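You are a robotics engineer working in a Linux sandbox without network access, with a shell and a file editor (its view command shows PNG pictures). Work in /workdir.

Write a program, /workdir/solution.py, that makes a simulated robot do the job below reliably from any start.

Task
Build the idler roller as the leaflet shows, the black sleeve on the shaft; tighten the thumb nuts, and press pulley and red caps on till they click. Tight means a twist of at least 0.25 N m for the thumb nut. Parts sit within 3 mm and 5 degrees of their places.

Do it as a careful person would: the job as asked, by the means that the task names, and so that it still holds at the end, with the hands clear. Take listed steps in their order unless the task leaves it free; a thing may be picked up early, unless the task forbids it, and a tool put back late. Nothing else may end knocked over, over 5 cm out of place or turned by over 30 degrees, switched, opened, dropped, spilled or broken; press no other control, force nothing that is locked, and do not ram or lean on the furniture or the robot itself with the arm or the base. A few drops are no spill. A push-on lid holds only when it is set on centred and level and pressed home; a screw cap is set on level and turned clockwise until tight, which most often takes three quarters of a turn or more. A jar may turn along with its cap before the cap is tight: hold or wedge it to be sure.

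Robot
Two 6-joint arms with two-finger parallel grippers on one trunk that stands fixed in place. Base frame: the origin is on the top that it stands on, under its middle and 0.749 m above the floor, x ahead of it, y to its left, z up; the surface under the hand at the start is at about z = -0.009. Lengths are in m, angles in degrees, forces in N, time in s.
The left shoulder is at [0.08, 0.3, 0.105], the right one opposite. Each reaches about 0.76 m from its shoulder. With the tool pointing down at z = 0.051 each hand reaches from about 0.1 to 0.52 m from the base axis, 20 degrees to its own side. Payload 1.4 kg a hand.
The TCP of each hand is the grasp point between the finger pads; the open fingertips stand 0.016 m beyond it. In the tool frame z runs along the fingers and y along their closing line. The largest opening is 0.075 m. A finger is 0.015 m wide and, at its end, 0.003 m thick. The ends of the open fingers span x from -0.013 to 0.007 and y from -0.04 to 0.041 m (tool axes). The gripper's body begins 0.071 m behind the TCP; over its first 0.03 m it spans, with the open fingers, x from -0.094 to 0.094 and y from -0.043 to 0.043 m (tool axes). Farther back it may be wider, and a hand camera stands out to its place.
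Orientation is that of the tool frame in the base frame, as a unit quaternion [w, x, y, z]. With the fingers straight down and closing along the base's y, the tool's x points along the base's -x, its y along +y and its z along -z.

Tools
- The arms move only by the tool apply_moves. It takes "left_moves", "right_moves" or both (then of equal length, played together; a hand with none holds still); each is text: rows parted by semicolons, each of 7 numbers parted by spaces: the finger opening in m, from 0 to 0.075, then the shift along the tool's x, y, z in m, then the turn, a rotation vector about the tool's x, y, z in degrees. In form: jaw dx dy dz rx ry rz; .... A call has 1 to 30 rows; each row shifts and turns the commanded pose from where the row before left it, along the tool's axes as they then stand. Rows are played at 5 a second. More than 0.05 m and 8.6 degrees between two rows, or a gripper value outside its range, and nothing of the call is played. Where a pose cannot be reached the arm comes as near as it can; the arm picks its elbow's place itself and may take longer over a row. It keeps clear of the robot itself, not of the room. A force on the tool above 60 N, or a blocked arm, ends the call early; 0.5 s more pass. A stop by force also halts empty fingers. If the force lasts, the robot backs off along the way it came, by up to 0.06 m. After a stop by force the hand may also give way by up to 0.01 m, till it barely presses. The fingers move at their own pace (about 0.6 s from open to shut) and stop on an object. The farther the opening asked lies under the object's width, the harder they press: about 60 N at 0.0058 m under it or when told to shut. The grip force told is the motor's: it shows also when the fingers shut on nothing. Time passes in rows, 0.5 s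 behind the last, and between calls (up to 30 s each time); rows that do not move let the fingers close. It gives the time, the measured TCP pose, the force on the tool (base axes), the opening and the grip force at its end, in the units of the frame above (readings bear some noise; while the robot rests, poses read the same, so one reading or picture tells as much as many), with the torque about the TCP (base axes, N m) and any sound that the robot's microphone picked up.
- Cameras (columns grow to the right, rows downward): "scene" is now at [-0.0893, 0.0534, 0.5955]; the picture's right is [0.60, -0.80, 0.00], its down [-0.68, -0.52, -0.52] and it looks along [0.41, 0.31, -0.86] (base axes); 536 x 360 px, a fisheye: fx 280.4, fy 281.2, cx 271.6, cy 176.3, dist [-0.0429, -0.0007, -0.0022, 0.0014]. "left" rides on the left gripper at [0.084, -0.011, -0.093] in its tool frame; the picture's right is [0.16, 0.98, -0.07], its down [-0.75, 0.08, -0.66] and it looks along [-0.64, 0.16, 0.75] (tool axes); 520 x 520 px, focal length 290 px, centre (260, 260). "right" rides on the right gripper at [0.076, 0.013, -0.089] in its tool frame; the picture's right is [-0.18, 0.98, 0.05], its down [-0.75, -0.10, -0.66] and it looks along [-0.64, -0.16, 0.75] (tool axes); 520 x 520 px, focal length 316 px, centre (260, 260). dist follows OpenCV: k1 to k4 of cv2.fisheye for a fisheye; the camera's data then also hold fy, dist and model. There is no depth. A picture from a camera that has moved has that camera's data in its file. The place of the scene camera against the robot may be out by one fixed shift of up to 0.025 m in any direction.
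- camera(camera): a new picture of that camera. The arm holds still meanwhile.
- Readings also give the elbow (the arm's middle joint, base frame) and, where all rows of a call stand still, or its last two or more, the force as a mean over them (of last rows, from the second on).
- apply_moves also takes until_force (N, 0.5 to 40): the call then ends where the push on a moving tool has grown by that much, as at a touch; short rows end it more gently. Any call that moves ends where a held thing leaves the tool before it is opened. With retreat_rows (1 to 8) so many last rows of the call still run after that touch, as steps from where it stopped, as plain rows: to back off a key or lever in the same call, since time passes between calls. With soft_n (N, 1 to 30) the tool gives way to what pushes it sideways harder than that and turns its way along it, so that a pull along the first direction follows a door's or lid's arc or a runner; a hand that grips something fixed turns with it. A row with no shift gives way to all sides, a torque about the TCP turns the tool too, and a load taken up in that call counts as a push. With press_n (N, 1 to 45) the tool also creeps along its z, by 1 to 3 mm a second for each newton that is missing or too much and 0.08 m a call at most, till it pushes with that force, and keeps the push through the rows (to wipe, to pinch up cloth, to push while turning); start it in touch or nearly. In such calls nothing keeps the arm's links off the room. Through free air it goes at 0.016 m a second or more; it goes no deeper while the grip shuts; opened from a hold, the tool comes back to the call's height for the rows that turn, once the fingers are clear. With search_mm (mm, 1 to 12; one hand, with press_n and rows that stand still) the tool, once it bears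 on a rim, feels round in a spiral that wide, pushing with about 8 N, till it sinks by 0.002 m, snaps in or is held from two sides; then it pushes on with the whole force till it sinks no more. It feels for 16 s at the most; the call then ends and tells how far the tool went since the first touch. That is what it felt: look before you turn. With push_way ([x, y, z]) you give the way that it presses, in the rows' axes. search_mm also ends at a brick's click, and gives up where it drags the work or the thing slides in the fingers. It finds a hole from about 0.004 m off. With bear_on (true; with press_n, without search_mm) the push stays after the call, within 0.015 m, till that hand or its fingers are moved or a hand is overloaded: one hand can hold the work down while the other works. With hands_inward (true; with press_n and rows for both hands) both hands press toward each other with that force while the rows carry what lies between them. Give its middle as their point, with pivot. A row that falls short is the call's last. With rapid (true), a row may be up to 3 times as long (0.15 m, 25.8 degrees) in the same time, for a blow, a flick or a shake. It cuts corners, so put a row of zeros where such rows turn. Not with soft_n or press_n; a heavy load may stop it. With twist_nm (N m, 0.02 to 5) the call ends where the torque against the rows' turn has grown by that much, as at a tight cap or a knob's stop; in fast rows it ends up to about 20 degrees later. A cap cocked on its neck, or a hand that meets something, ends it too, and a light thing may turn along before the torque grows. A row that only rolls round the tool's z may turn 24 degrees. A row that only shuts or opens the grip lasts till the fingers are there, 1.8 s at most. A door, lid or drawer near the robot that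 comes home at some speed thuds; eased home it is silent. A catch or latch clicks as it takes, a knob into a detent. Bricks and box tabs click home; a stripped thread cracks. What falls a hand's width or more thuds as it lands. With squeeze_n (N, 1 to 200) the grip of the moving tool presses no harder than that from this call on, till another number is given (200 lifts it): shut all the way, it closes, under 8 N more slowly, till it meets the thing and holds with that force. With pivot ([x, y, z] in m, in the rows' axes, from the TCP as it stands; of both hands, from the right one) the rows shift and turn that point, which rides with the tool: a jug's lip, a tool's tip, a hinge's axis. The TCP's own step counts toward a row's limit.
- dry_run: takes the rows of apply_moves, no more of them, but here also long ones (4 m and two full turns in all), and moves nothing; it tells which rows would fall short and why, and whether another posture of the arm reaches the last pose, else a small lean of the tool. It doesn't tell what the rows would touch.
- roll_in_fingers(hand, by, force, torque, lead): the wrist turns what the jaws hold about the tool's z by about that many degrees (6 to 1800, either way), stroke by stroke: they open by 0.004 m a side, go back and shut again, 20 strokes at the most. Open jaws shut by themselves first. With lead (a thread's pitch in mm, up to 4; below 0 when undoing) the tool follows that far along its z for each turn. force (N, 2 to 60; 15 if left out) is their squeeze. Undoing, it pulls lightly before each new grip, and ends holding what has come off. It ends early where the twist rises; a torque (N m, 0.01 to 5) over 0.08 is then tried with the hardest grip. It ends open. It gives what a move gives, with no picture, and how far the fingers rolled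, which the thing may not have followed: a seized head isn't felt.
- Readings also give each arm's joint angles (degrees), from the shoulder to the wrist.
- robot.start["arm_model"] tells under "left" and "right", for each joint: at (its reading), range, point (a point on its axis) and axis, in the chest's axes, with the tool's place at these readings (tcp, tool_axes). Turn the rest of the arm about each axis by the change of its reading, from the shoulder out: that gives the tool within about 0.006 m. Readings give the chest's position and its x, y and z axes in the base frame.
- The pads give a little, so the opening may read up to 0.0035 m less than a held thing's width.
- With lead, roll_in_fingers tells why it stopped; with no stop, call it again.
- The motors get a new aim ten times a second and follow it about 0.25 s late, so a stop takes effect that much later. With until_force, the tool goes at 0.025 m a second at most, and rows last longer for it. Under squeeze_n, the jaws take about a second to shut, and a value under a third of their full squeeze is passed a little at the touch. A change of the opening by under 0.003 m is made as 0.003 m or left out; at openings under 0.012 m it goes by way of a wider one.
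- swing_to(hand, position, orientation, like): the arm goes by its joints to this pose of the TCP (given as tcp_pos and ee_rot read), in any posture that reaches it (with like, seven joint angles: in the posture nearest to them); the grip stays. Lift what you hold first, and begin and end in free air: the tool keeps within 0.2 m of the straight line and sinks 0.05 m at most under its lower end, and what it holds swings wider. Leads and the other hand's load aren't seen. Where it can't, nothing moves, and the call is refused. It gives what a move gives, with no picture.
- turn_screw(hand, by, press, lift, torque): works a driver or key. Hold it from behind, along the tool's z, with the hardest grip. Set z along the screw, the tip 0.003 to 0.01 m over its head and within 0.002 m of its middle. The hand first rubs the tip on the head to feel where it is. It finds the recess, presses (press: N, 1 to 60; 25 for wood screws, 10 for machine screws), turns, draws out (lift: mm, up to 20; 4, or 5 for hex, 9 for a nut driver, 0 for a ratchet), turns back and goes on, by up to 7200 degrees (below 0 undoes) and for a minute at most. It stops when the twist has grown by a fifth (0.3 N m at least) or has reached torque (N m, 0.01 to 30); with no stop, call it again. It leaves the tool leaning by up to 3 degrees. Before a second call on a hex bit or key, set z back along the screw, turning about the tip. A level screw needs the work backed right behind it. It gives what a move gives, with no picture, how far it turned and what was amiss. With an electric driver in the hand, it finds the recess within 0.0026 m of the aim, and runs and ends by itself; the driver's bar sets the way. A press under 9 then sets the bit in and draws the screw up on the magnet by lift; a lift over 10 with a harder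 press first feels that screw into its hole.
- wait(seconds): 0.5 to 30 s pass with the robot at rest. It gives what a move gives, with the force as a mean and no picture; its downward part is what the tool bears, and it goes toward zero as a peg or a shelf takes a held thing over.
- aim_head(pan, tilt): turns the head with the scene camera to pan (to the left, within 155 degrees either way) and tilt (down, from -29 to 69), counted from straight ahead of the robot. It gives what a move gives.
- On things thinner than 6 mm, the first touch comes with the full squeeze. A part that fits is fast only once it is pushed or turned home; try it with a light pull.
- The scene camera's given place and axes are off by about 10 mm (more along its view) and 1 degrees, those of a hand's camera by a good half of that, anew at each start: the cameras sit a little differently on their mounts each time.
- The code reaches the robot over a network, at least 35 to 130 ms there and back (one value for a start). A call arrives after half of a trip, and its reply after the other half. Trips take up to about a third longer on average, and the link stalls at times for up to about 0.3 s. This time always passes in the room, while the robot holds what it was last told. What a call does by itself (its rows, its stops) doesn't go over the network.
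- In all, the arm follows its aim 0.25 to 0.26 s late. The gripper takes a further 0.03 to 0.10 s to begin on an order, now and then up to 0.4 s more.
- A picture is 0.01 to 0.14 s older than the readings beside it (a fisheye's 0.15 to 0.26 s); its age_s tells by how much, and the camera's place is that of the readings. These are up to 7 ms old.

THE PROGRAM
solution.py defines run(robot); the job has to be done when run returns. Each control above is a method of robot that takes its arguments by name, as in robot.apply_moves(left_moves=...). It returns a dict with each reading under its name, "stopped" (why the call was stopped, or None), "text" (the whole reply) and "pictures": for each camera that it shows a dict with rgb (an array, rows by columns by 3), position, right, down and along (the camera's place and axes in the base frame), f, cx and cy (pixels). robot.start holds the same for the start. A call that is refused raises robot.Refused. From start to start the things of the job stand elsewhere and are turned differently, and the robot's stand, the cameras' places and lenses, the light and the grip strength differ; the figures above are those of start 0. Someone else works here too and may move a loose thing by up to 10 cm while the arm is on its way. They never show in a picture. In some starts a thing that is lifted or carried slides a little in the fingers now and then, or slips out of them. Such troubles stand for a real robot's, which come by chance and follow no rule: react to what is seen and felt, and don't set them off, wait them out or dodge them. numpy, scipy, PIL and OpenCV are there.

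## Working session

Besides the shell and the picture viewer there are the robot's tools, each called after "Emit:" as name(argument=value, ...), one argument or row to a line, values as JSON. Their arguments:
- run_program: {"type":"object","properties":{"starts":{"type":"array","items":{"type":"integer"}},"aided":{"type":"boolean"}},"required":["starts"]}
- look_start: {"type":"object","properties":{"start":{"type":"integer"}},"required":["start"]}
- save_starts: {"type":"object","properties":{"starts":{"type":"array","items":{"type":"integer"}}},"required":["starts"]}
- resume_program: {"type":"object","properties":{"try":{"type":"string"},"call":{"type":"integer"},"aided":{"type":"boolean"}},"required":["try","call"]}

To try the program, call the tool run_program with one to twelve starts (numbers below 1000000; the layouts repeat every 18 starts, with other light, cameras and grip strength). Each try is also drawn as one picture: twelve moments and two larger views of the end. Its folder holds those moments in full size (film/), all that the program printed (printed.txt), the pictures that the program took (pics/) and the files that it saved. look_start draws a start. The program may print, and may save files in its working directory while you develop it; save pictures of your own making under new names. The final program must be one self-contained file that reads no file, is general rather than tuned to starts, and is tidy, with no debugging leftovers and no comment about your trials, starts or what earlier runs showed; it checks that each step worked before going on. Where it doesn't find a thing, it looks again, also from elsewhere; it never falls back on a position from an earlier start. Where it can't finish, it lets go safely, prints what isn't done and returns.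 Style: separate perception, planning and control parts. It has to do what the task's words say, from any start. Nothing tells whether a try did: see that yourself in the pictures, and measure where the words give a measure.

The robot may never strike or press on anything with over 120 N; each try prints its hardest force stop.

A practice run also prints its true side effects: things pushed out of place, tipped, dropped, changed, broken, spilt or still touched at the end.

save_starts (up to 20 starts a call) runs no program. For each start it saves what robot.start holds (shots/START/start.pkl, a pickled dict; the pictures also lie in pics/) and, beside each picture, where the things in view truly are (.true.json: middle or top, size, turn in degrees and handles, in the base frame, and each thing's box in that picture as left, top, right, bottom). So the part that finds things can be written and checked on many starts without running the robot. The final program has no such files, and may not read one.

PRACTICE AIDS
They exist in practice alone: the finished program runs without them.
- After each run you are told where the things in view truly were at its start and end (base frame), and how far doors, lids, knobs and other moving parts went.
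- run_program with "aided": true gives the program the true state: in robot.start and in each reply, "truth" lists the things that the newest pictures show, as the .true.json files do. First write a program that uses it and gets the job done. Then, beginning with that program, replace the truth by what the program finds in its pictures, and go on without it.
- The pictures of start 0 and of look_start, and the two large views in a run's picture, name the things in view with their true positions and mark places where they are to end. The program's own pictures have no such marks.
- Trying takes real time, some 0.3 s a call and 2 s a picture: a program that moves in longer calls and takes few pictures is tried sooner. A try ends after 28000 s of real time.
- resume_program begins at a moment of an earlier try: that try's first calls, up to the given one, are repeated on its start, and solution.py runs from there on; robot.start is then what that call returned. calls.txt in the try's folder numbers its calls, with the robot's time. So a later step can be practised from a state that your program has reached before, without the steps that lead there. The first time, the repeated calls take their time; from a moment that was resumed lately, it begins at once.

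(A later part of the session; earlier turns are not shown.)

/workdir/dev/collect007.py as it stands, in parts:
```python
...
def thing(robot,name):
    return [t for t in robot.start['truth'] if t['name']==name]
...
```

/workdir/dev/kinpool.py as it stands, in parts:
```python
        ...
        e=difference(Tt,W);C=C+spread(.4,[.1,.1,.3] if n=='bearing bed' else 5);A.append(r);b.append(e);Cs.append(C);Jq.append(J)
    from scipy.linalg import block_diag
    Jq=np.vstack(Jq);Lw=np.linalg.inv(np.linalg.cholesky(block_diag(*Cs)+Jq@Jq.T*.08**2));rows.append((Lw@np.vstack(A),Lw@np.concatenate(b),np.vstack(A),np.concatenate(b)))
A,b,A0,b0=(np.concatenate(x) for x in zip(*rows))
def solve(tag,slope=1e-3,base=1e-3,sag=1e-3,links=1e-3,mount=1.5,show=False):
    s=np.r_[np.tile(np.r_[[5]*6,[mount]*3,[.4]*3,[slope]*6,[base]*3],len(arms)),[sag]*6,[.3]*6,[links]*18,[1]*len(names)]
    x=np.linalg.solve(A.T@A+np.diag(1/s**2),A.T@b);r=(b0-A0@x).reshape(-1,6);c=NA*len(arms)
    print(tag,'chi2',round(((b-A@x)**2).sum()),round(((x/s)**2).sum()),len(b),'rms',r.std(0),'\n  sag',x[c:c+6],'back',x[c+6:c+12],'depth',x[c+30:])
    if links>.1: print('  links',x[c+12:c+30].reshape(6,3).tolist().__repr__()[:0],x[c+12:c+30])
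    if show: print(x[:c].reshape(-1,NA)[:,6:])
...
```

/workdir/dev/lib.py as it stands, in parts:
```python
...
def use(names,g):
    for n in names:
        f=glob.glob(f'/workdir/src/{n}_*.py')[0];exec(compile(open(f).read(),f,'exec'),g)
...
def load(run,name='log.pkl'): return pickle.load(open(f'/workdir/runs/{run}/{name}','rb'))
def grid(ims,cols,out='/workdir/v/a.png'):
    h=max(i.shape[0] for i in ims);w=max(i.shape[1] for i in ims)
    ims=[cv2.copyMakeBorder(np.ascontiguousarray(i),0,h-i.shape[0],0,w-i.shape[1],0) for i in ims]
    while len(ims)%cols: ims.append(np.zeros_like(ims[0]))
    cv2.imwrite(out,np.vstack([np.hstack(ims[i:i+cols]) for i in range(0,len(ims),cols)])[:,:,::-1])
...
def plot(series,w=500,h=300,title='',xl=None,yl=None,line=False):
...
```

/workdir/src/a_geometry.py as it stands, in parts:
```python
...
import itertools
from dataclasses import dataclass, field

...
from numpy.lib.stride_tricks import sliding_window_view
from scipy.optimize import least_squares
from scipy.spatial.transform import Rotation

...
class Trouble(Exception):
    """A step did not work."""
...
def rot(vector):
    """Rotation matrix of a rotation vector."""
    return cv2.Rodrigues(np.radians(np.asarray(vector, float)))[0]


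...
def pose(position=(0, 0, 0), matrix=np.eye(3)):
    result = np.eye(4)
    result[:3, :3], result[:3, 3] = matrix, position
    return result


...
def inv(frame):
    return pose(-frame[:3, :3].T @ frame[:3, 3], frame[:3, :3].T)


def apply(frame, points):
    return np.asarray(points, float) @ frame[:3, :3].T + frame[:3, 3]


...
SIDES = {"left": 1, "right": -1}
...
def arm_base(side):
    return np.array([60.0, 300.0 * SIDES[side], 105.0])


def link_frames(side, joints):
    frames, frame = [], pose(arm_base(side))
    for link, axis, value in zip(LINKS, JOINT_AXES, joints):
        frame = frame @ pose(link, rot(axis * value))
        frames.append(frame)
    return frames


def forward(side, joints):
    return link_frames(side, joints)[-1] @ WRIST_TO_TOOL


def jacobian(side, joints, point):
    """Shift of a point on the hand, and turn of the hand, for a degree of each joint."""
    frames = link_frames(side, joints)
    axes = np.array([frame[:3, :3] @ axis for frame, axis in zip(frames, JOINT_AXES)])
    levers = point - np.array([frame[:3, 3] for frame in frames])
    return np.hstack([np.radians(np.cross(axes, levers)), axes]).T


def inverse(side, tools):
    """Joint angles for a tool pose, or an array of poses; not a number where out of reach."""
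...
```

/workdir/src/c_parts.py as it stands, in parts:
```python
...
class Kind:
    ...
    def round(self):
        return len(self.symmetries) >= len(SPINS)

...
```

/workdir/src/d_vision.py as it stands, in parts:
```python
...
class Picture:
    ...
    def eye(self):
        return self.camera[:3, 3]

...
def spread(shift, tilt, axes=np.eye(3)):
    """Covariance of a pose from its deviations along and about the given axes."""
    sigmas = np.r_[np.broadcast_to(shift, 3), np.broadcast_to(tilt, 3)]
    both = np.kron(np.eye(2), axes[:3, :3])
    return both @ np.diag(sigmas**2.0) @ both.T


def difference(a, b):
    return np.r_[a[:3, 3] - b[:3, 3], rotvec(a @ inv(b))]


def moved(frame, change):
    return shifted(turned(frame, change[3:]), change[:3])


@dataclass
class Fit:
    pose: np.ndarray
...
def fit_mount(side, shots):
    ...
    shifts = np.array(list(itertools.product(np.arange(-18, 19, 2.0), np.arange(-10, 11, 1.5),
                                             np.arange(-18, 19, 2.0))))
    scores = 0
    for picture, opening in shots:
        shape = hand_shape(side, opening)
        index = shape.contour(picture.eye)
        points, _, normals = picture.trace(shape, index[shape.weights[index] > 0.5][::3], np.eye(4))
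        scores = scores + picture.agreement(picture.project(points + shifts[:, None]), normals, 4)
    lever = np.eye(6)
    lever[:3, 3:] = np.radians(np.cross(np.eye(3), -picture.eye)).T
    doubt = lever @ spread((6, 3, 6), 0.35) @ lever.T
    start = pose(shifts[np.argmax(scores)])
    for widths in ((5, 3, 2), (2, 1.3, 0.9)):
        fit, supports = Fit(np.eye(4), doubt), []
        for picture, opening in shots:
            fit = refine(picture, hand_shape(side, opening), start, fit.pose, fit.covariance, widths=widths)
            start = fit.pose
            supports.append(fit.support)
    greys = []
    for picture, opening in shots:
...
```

View /workdir/v/a.png

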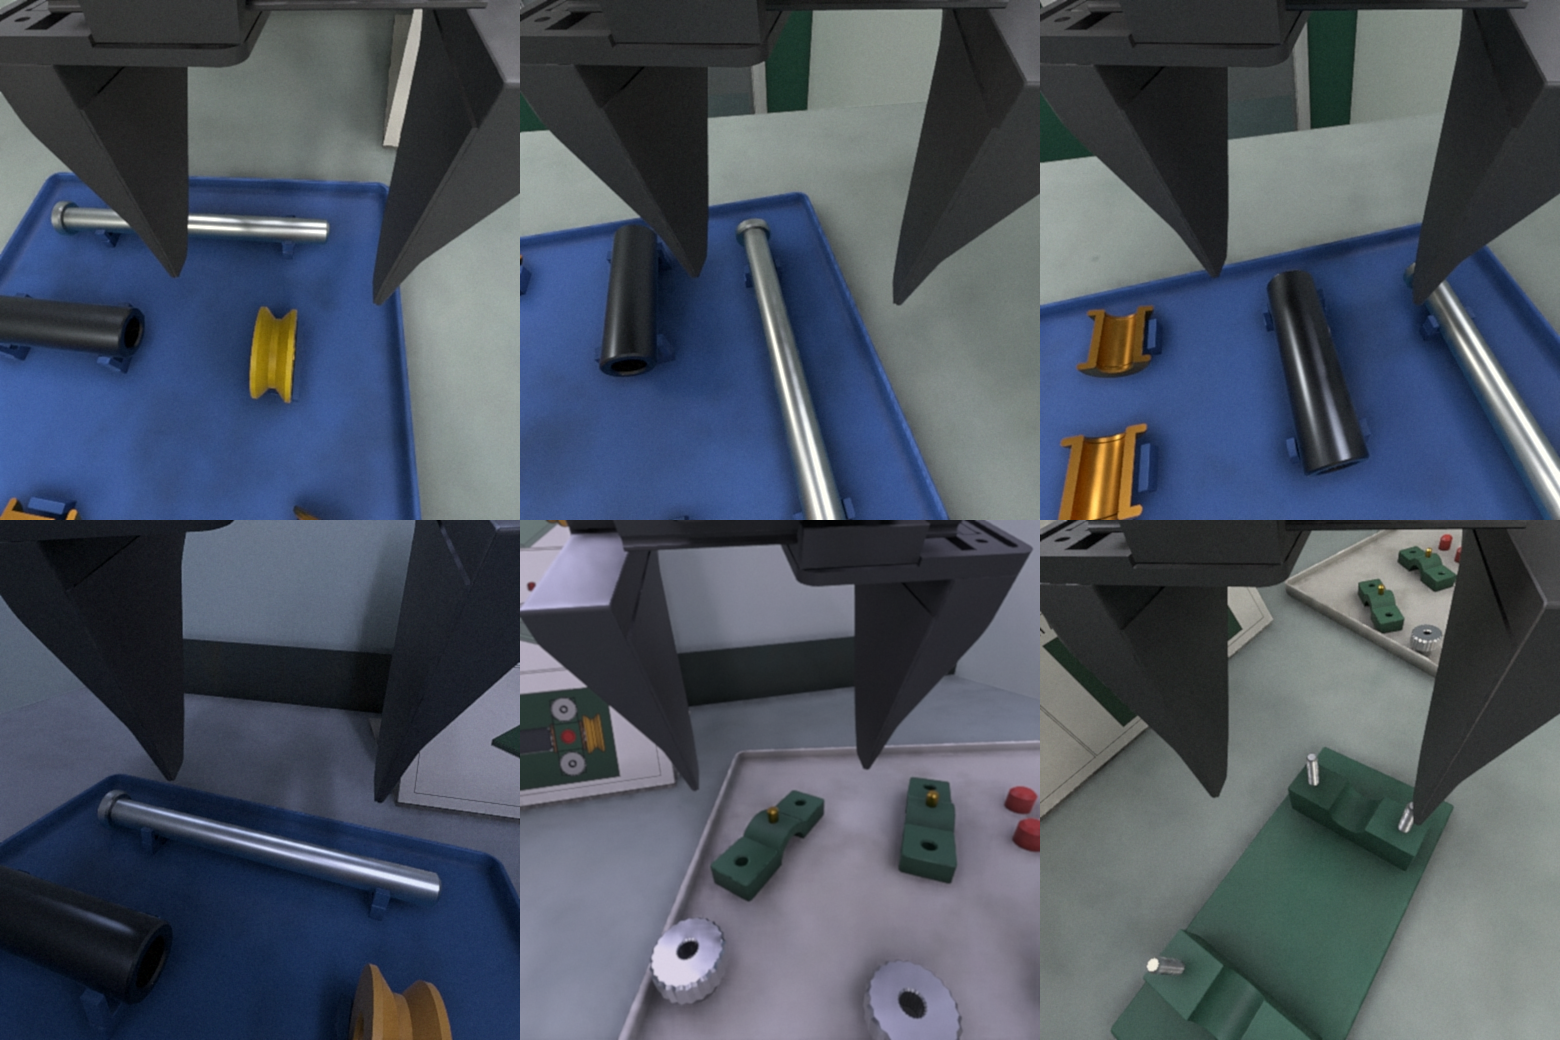

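```bash
cd /workdir; cat > /tmp/a.py <<'E'
exec(open('/workdir/dev/lib.py').read());use('abcd',globals())
K={};exec(open('dev/kin0.py').read(),K)
MASSES = ((1, (0,0,130), 1.2), (2, (120,0,55), .9), (3, (20,0,-65), .85), (5, (0,0,-80), .8))
def wt(side,joints):
    frames = link_frames(side, joints);t = np.zeros(6)
    for link, point, mass in MASSES: t[:link+1] -= np.degrees(jacobian(side, joints, apply(frames[link], point))[2, :link+1]) * 9.81e-3 * mass
    return t
D={}
for run in sorted(glob.glob('runs/00[5-9]*')):
    try: L=pickle.load(open(run+'/log.pkl','rb'))
    except Exception as e: continue
    last={}
    for e in L:
        if not isinstance(e,dict) or e.get('kind')!='move': continue
        s=e['side'];a=K['read_a'](e['r'],s);c=K['ik'](e['cmd'],s)
        if s in last and c is not None and np.abs(c-a).max()<3: D.setdefault((run[5:],s),[]).append(np.r_[a-last[s],c-a,wt(s,a),e['r'][s+'_force'],e['r'][s+'_moment'],a])
        last[s]=a
ims=[]
for j in range(6):
    S=[]
    for k,d in D.items():
        d=np.array(d);m=abs(d[:,j])>.25
        if m.sum()<20: continue
        sg=np.sign(d[m,j]);g=d[m,12+j];A=np.c_[sg,sg*abs(g),g,np.ones(m.sum())];x=np.linalg.solve(A.T@A+np.diag([0,.3,.3,1]),A.T@d[m,6+j])
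        if k[0][:3]=='007' or j in(1,2): print(j,k,m.sum(),x,round((d[m,6+j]-A@x).std(),2))
        S.append((g if j in (1,2,3,4) else np.log10(abs(d[m,j])),d[m,6+j]))
    ims.append(plot(S,title='J%d'%(j+1)))
grid(ims,3)
for k,d in list(D.items())[:14:3]:
    d=np.array(d);T=np.array([(lambda J:np.degrees(J[:3]).T@r[18:21]/1000+J[3:].T@r[21:24])(jacobian(k[1],r[24:],forward(k[1],r[24:])[:3,3])) for r in d])
    print(k,[np.r_[np.polyfit(d[:,6+j],T[:,j],1),np.corrcoef(d[:,6+j],T[:,j])[0,1]].round(2).tolist() for j in range(6)])
E
python /tmp/a.py
```

```text
0 ('007_start13', 'left') 52 [0.29 0.   0.   0.06] 0.17
0 ('007_start13', 'right') 46 [0.28 0.   0.   0.03] 0.21
0 ('007_start3', 'left') 47 [0.35 0.   0.   0.05] 0.18
0 ('007_start3', 'right') 50 [ 0.22  0.    0.   -0.06] 0.17
0 ('007_start8', 'left') 48 [0.41 0.   0.   0.  ] 0.16
0 ('007_start8', 'right') 49 [ 0.25  0.    0.   -0.  ] 0.16
1 ('007_start13', 'left') 44 [-0.05  0.15 -0.01  0.03] 0.27
1 ('007_start13', 'right') 40 [ 0.4   0.09  0.02 -0.26] 0.25
1 ('007_start3', 'left') 47 [ 0.23  0.12 -0.02  0.02] 0.21
1 ('007_start3', 'right') 39 [ 0.28  0.1  -0.01 -0.11] 0.22
1 ('007_start8', 'left') 43 [ 0.07  0.12 -0.02  0.02] 0.27
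1 ('007_start8', 'right') 41 [ 0.32  0.1   0.   -0.07] 0.29
2 ('005_start8', 'left') 29 [-1.56  0.39 -0.04 -0.03] 0.44
2 ('007_start13', 'left') 48 [-0.11  0.2  -0.03 -0.07] 0.23
2 ('007_start13', 'right') 46 [ 0.4   0.09 -0.02 -0.05] 0.3
2 ('007_start3', 'left') 43 [ 0.71  0.07 -0.01 -0.11] 0.26
2 ('007_start3', 'right') 43 [ 1.47 -0.1  -0.02  0.07] 0.44
2 ('007_start8', 'left') 45 [ 0.66  0.05 -0.01 -0.05] 0.37
2 ('007_start8', 'right') 43 [ 1.23 -0.03 -0.02 -0.14] 0.34
3 ('007_start13', 'left') 48 [ 0.64  0.27  0.02 -0.05] 0.23
3 ('007_start13', 'right') 48 [ 0.77  0.13 -0.12  0.1 ] 0.33
3 ('007_start3', 'left') 52 [ 0.74  0.18 -0.01  0.05] 0.25
3 ('007_start3', 'right') 48 [ 0.63  0.15  0.01 -0.02] 0.29
3 ('007_start8', 'left') 52 [ 0.55  0.38 -0.1   0.03] 0.26
3 ('007_start8', 'right') 47 [ 0.69  0.02 -0.08  0.03] 0.23
4 ('007_start13', 'left') 48 [ 0.94  0.27 -0.25  0.  ] 0.21
4 ('007_start13', 'right') 44 [ 0.82  0.1  -0.47 -0.03] 0.2
4 ('007_start3', 'left') 49 [ 0.89  0.17 -0.4   0.01] 0.21
4 ('007_start3', 'right') 45 [ 0.72  0.05 -0.21  0.03] 0.17
4 ('007_start8', 'left') 50 [ 0.67  0.28 -0.34 -0.  ] 0.23
4 ('007_start8', 'right') 41 [ 0.94  0.14 -0.24  0.  ] 0.33
5 ('007_start13', 'left') 53 [ 1.    0.    0.   -0.24] 0.47
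5 ('007_start13', 'right') 47 [ 0.89 -0.   -0.   -0.17] 0.55
5 ('007_start3', 'left') 53 [ 1.05  0.   -0.   -0.2 ] 0.56
5 ('007_start3', 'right') 51 [ 0.85 -0.    0.   -0.13] 0.51
5 ('007_start8', 'left') 51 [ 1.17  0.    0.   -0.19] 0.56
5 ('007_start8', 'right') 50 [ 0.9  -0.    0.   -0.17] 0.59
('005_start8', 'left') [[-0.39, 0.02, -0.68], [0.34, 0.14, 0.53], [-1.01, -0.12, -0.7], [0.13, 0.03, 0.13], [-0.12, -0.01, -0.62], [-0.03, 0.01, -0.48]]
('006_start13', 'right') [[-0.24, 0.25, -0.25], [0.43, 0.14, 0.92], [-1.06, -0.37, -0.88], [0.85, -0.07, 0.82], [-0.06, 0.05, -0.31], [-0.12, 0.0, -0.38]]
('006_start4', 'left') [[-0.24, -0.03, nan], [15.0, 0.16, nan], [-2.52, 0.45, nan], [0.59, 0.24, nan], [0.05, -0.03, nan], [-0.05, 0.04, nan]]
('006_start8', 'right') [[-0.31, 0.07, -0.21], [0.3, 0.26, 0.59], [-0.85, -0.04, -0.81], [0.51, 0.16, 0.34], [-0.03, 0.03, -0.28], [-0.08, 0.04, -0.27]]
('007_start3', 'left') [[-0.15, 0.0, -0.28], [0.19, 0.0, 0.49], [-0.88, -0.04, -0.92], [0.46, -0.05, 0.63], [-0.02, 0.0, -0.18], [-0.02, -0.0, -0.29]]/tmp/a.py:31: RankWarning: Polyfit may be poorly conditioned
  print(k,[np.r_[np.polyfit(d[:,6+j],T[:,j],1),np.corrcoef(d[:,6+j],T[:,j])[0,1]].round(2).tolist() for j in range(6)])
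numpy/lib/_function_base_impl.py:3065: RuntimeWarning: invalid value encountered in divide
  c /= stddev[:, None]
numpy/lib/_function_base_impl.py:3066: RuntimeWarning: invalid value encountered in divide
  c /= stddev[None, :]
/tmp/a.py:31: RankWarning: Polyfit may be poorly conditioned
  print(k,[np.r_[np.polyfit(d[:,6+j],T[:,j],1),np.corrcoef(d[:,6+j],T[:,j])[0,1]].round(2).tolist() for j in range(6)])
/tmp/a.py:31: RankWarning: Polyfit may be poorly conditioned
  print(k,[np.r_[np.polyfit(d[:,6+j],T[:,j],1),np.corrcoef(d[:,6+j],T[:,j])[0,1]].round(2).tolist() for j in range(6)])
/tmp/a.py:31: RankWarning: Polyfit may be poorly conditioned
  print(k,[np.r_[np.polyfit(d[:,6+j],T[:,j],1),np.corrcoef(d[:,6+j],T[:,j])[0,1]].round(2).tolist() for j in range(6)])
/tmp/a.py:31: RankWarning: Polyfit may be poorly conditioned
  print(k,[np.r_[np.polyfit(d[:,6+j],T[:,j],1),np.corrcoef(d[:,6+j],T[:,j])[0,1]].round(2).tolist() for j in range(6)])
/tmp/a.py:31: RankWarning: Polyfit may be poorly conditioned
  print(k,[np.r_[np.polyfit(d[:,6+j],T[:,j],1),np.corrcoef(d[:,6+j],T[:,j])[0,1]].round(2).tolist() for j in range(6)])
```

View /workdir/v/a.png

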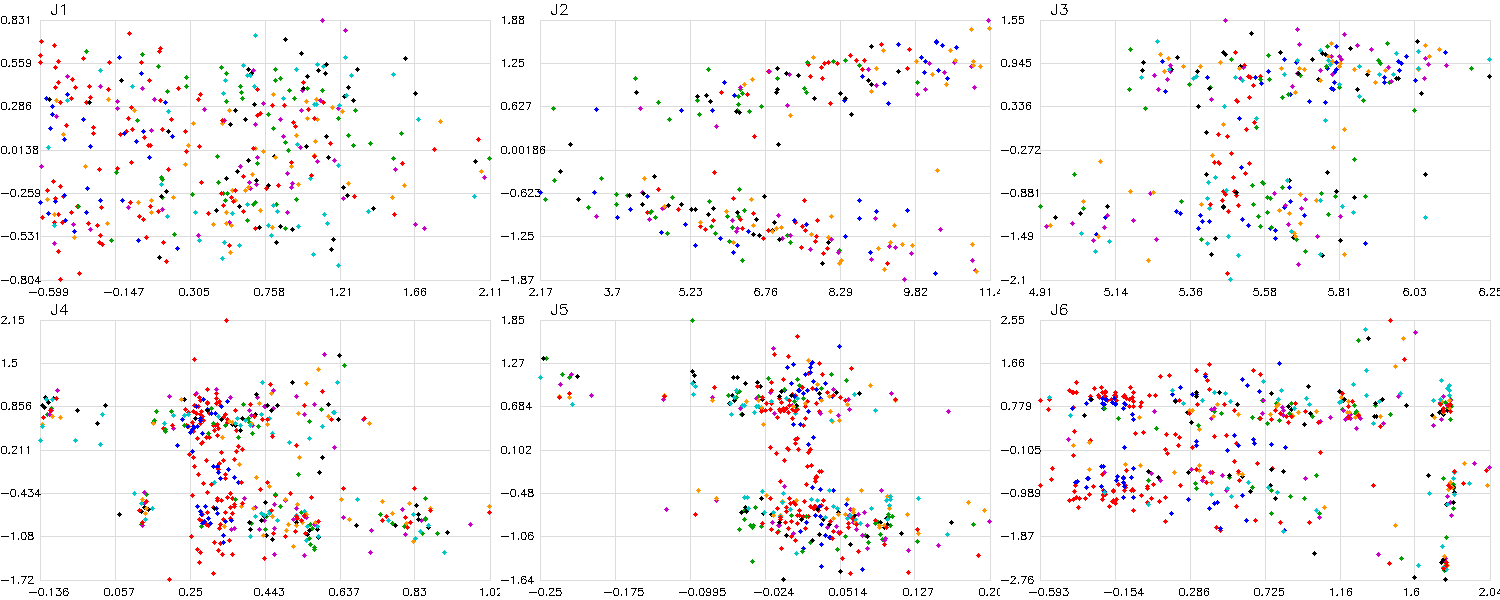

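```bash
cd /workdir; cat > src/e_belief.py <<'E'
# ======================================================================================
# Perception: what is believed about the arms and the things
# ======================================================================================

LINK_MASSES = ((1, (0, 0, 130), 1.2), (2, (120, 0, 55), 0.9), (3, (20, 0, -65), 0.85), (5, (0, 0, -80), 0.8))
USUAL_TORQUES = np.array([0, 8, 5.5, 0, 0, 0])
SAG = np.array([0, 0.06, 0.11, 0.42, 0.94, 0])     # degrees for each N m that the readings miss


def weight_torques(side, joints):
    frames, torques = link_frames(side, joints), np.zeros(6)
    for link, point, mass in LINK_MASSES:
        rise = np.degrees(jacobian(side, joints, apply(frames[link], point))[2, :link + 1])
        torques[:link + 1] -= rise * mass * 9.81e-3
    return torques


@dataclass(eq=False)
class Thing:
    kind: Kind
    pose: np.ndarray
    built: bool = False
    sightings: int = 0

    @property
    def middle(self):
        return apply(self.pose, self.kind.shape.middle)

    @property
    def solid(self):
        return self.kind.shape, self.pose


class Belief:
    """A Kalman filter over the arms' errors, the kit's size, the table's height and the things' poses."""

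    WOBBLE = 0.12   # error of a joint that changes as the joint turns

    def __init__(self):
        self.covariance, self.slots, self.values, self.things = np.zeros((0, 0)), {}, {}, []
        for side in SIDES:
            self.add((side, "offsets"), np.zeros(6), spread((2.5, 2, 2), (2.5, 2.5, 3)))
            self.add((side, "wobble"), np.zeros(6), spread(self.WOBBLE, self.WOBBLE))
            self.add((side, "base"), pose(arm_base(side), rot(Y * -1.2)), spread(4, (0.2, 0.4, 0.1)))
            self.add((side, "hand"), np.eye(4), spread(1.2, 0.4))
        self.add("scale", np.array([0.975]), [[0.035**2]])
        self.add("table", np.array([-5.0]), [[6.0**2]])
        self.resize()

    @property
    def scale(self):
        return self.values["scale"][0]

    @property
    def table(self):
        return self.values["table"][0]

    def all(self, kind):
        return [thing for thing in self.things if thing.kind is kind]

    def resize(self):
        for kind in (BED, *PARTS):
            kind.resize(self.scale)

    def add(self, key, value, covariance):
        size = len(self.covariance)
        self.slots[key], self.values[key] = slice(size, size + len(covariance)), value
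        self.covariance = block_diag(self.covariance, covariance)

    def joint_errors(self, side, joints):
        return (self.values[side, "offsets"] + self.values[side, "wobble"]
                + SAG * (weight_torques(side, joints) - USUAL_TORQUES))

    def stand(self, side):
        return self.values[side, "base"] @ pose(-arm_base(side))

    def tool(self, side, joints):
        """Where the hand truly is at these joint readings."""
        return self.stand(side) @ forward(side, joints + self.joint_errors(side, joints)) @ self.values[side, "hand"]

    def rough_joints(self, side, tools):
        nominal = inv(self.stand(side)) @ tools @ inv(self.values[side, "hand"])
        return inverse(side, nominal) - self.values[side, "offsets"]

    def joints(self, side, tool):
        """The joint readings at which the hand truly is at this pose."""
        rough = self.rough_joints(side, tool)
        if np.isnan(rough).any():
            raise Trouble("a pose is out of reach")
        return rough + self.values[side, "offsets"] - self.joint_errors(side, rough)

    def arm_moved(self, side, travel):
        slot, kept = self.slots[side, "wobble"], np.exp(-travel / 10)
        self.values[side, "wobble"] *= kept
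        self.covariance[slot] *= kept[:, None]
        self.covariance[:, slot] *= kept
        self.covariance[slot, slot] += np.diag(self.WOBBLE**2 * (1 - kept**2))

    def put(self, thing, frame, doubt=spread(40, 20)):
        """Forgets where the thing was."""
        if thing not in self.slots:
            self.add(thing, None, doubt)
        if thing not in self.things:
            self.things.append(thing)
        thing.pose, slot = frame, self.slots[thing]
        self.covariance[slot] = self.covariance[:, slot] = 0
        self.covariance[slot, slot] = doubt

    def shake(self, things, doubt):
        """The things may have moved, all as one with the first."""
        slopes = self.matrix({thing: lever(thing.pose, things[0].pose).T for thing in things})
        self.covariance += slopes.T @ doubt @ slopes

    def matrix(self, slopes):
        result = np.zeros((len(next(iter(slopes.values()))), len(self.covariance)))
        for key, slope in slopes.items():
            result[:, self.slots[key]] = slope
        return result

    def doubt(self, slopes):
        return slopes @ self.covariance @ slopes.T

    def learn(self, slopes, before, change, after=0):
        """A quantity with these slopes and the covariance before is now changed, with the one after."""
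        gain = self.covariance @ slopes.T @ np.linalg.inv(before)
        self.covariance -= gain @ (before - after) @ gain.T
        self.covariance = (self.covariance + self.covariance.T) / 2
        step = gain @ change
        for key, slot in self.slots.items():
            if isinstance(key, Thing):
                key.pose = moved(key.pose, step[slot])
            elif self.values[key].ndim == 2:
                self.values[key] = moved(self.values[key], step[slot])
            else:
                self.values[key] = self.values[key] + step[slot]
        if abs(self.scale - BED.shape.scale) > 0.0004:
            self.resize()

    def constrain(self, slopes, change, noise):
        slopes = self.matrix(slopes)
        self.learn(slopes, self.doubt(slopes) + noise, change)

    def lay(self, thing, resting, height_doubt, tilt_doubt):
        """The thing has the height over the table and the tilt of this resting pose."""
        self.constrain({thing: np.eye(6)[2:5], "table": [[-1], [0], [0]]}, difference(resting, thing.pose)[2:5],
                       block_diag(height_doubt**2, tilt_doubt[3:5, 3:5]))

    def tie(self, thing, other, frame, doubt):
        """The thing sits on the other one, at about this pose."""
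        self.put(thing, frame)
        self.constrain({thing: np.eye(6), other: -lever(frame, other.pose)}, np.zeros(6), doubt)

    def hand_slopes(self, side, joints, frame):
        """How the place of a pose, as reckoned through this arm, depends on the arm's errors."""
        tool, by_joints = self.tool(side, joints), jacobian(side, joints + self.values[side, "offsets"], frame[:3, 3])
        return {(side, "offsets"): -by_joints, (side, "wobble"): -by_joints,
                (side, "base"): -lever(frame, self.values[side, "base"]),
                (side, "hand"): -lever(frame, tool) @ np.kron(np.eye(2), tool[:3, :3])}

    def sight(self, side, joints, eye, thing):
        """Slopes and covariance of the pose at which a hand camera should see the thing."""
        ray = np.r_[thing.pose[:3, 3] - eye, 0, 0, 0][:, None]
        slopes = self.matrix({**self.hand_slopes(side, joints, thing.pose), thing: np.eye(6),
                              "scale": -ray / self.scale})
        return slopes, self.doubt(slopes) + ray @ ray.T * thing.kind.size_doubt**2 + spread(0.15, 12 / thing.kind.shape.radius)


E
python - <<'E'
import re
p='/workdir/src/a_geometry.py';s=open(p).read()
s=s.replace("from dataclasses import dataclass, field","from dataclasses import dataclass").replace("from scipy.optimize import least_squares\n","from scipy.linalg import block_diag\n")
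open(p,'w').write(s)
p='/workdir/src/d_vision.py';s=open(p).read()
s=s.replace('''@dataclass
class Fit:''','''def lever(frame, about):
    """How a pose changes with another one to which it is fixed."""
    result = np.eye(6)
    result[:3, 3:] = np.radians(np.cross(np.eye(3), frame[:3, 3] - about[:3, 3])).T
    return result


@dataclass
class Fit:''').replace('''    lever = np.eye(6)
    lever[:3, 3:] = np.radians(np.cross(np.eye(3), -picture.eye)).T
    doubt = lever @ spread((6, 3, 6), 0.35) @ lever.T
''','''    arm = lever(np.eye(4), picture.camera)
    doubt = arm @ spread((6, 3, 6), 0.35) @ arm.T
''')
open(p,'w').write(s)
E
grep -n "swing_to\|squeeze" -r runs/009_start8/calls.txt | head -5; python - <<'E'
import pickle
L=pickle.load(open('/workdir/runs/009_start8/log.pkl','rb'))
print([e['r']['text'] for e in L if e['kind']=='swing'][0])
print([(e['kind'],e.get('tag'),e['r']['clock']) for e in L][:12])
E
cat solution.py | tail -40
```

```text
1:1 1.0 s swing_to
    def play(s,rows,tag='',**kw):
        for i in range(0,len(rows),30):
            s.last=s.r.apply_moves(**{s.side+'_moves':';'.join(rows[i:i+30])},**kw)
            if 'out of reach' in s.last['text'] or s.last['stopped']: print('!!',tag,s.last['stopped'],[l for l in s.last['text'].split('\n') if 'reach' in l])
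        LOG.append(dict(kind='move',tag=tag,side=s.side,cmd=s.T.copy(),r=s.last))
        return s.last
    def go(s,T=None,jaw=None,step=0.03,ang=7,tag='',hold=0,**kw):
        T=s.T if T is None else T
        rows=s.rows(T,jaw,step,ang)
        for i in range(hold): rows+=s.rows(T)
        return s.play(rows,tag,**kw)
    def pic(s,tag=''):
        r=s.r.camera(camera=s.side)
        LOG.append(dict(kind='pic',tag=tag,side=s.side,cmd=s.T.copy(),r=s.last,pic=r['pictures'][s.side],truth=r.get('truth')))
        return r
    def goj(s,T,jaw=None,hold=0,tag=''):
        a0=ik(s.T,s.side);a1=ik(T,s.side)
        n=1
        while True:
            Ts=[fk(a0+(a1-a0)*k/n,s.side) for k in range(n+1)]
            if all(np.linalg.norm(A[:3,3]-B[:3,3])<0.04 and np.linalg.norm(vr(A[:3,:3].T@B[:3,:3]))<8.3 for A,B in zip(Ts,Ts[1:])): break
            n+=1
        rows=[]
        for X in Ts[1:]+[Ts[-1]]*hold: rows+=s.rows(X,jaw,n=1)
        r=s.play(rows,tag)
        if 'out of reach' in r['text']: s.swing(s.meas())
        return r
def run(robot):
    bed=[t for t in robot.start['truth'] if t['name']=='bearing bed'][0]
    js={-90:(0,3),-83:(4,1)}.get(int(bed['yaw']),(5,2))
    A=Arm(robot,'left')
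    tr=[t for t in robot.start['truth'] if t['name']=='idler shaft tray'][0]['centre']
    A.swing(pose([tr[0]+.03,tr[1],0.1],down(0,0)))
    a0=ik(A.T,'left');D=[]
    seq=np.r_[np.arange(0,1.8,.3),np.arange(1.8,-1.8,-.15),np.arange(-1.8,1.81,.15),1.8,1.8,1.8,0,0,1.8]
    for v in seq:
        c=a0.copy();c[list(js)]+=v
        A.go(fk(c,'left'),hold=2);p=robot.camera(camera='left')['pictures']['left']
        D.append(dict(c=c,a=A.a(),g=cv2.cvtColor(p['rgb'],cv2.COLOR_RGB2GRAY),p={k:v for k,v in p.items() if k!='rgb'},F=A.last['left_force'],M=A.last['left_moment']))
    pickle.dump((js,D),open('steps.pkl','wb'))Traceback (most recent call last):
  File "<stdin>", line 2, in <module>
FileNotFoundError: [Errno 2] No such file or directory: '/workdir/runs/009_start8/log.pkl'
```

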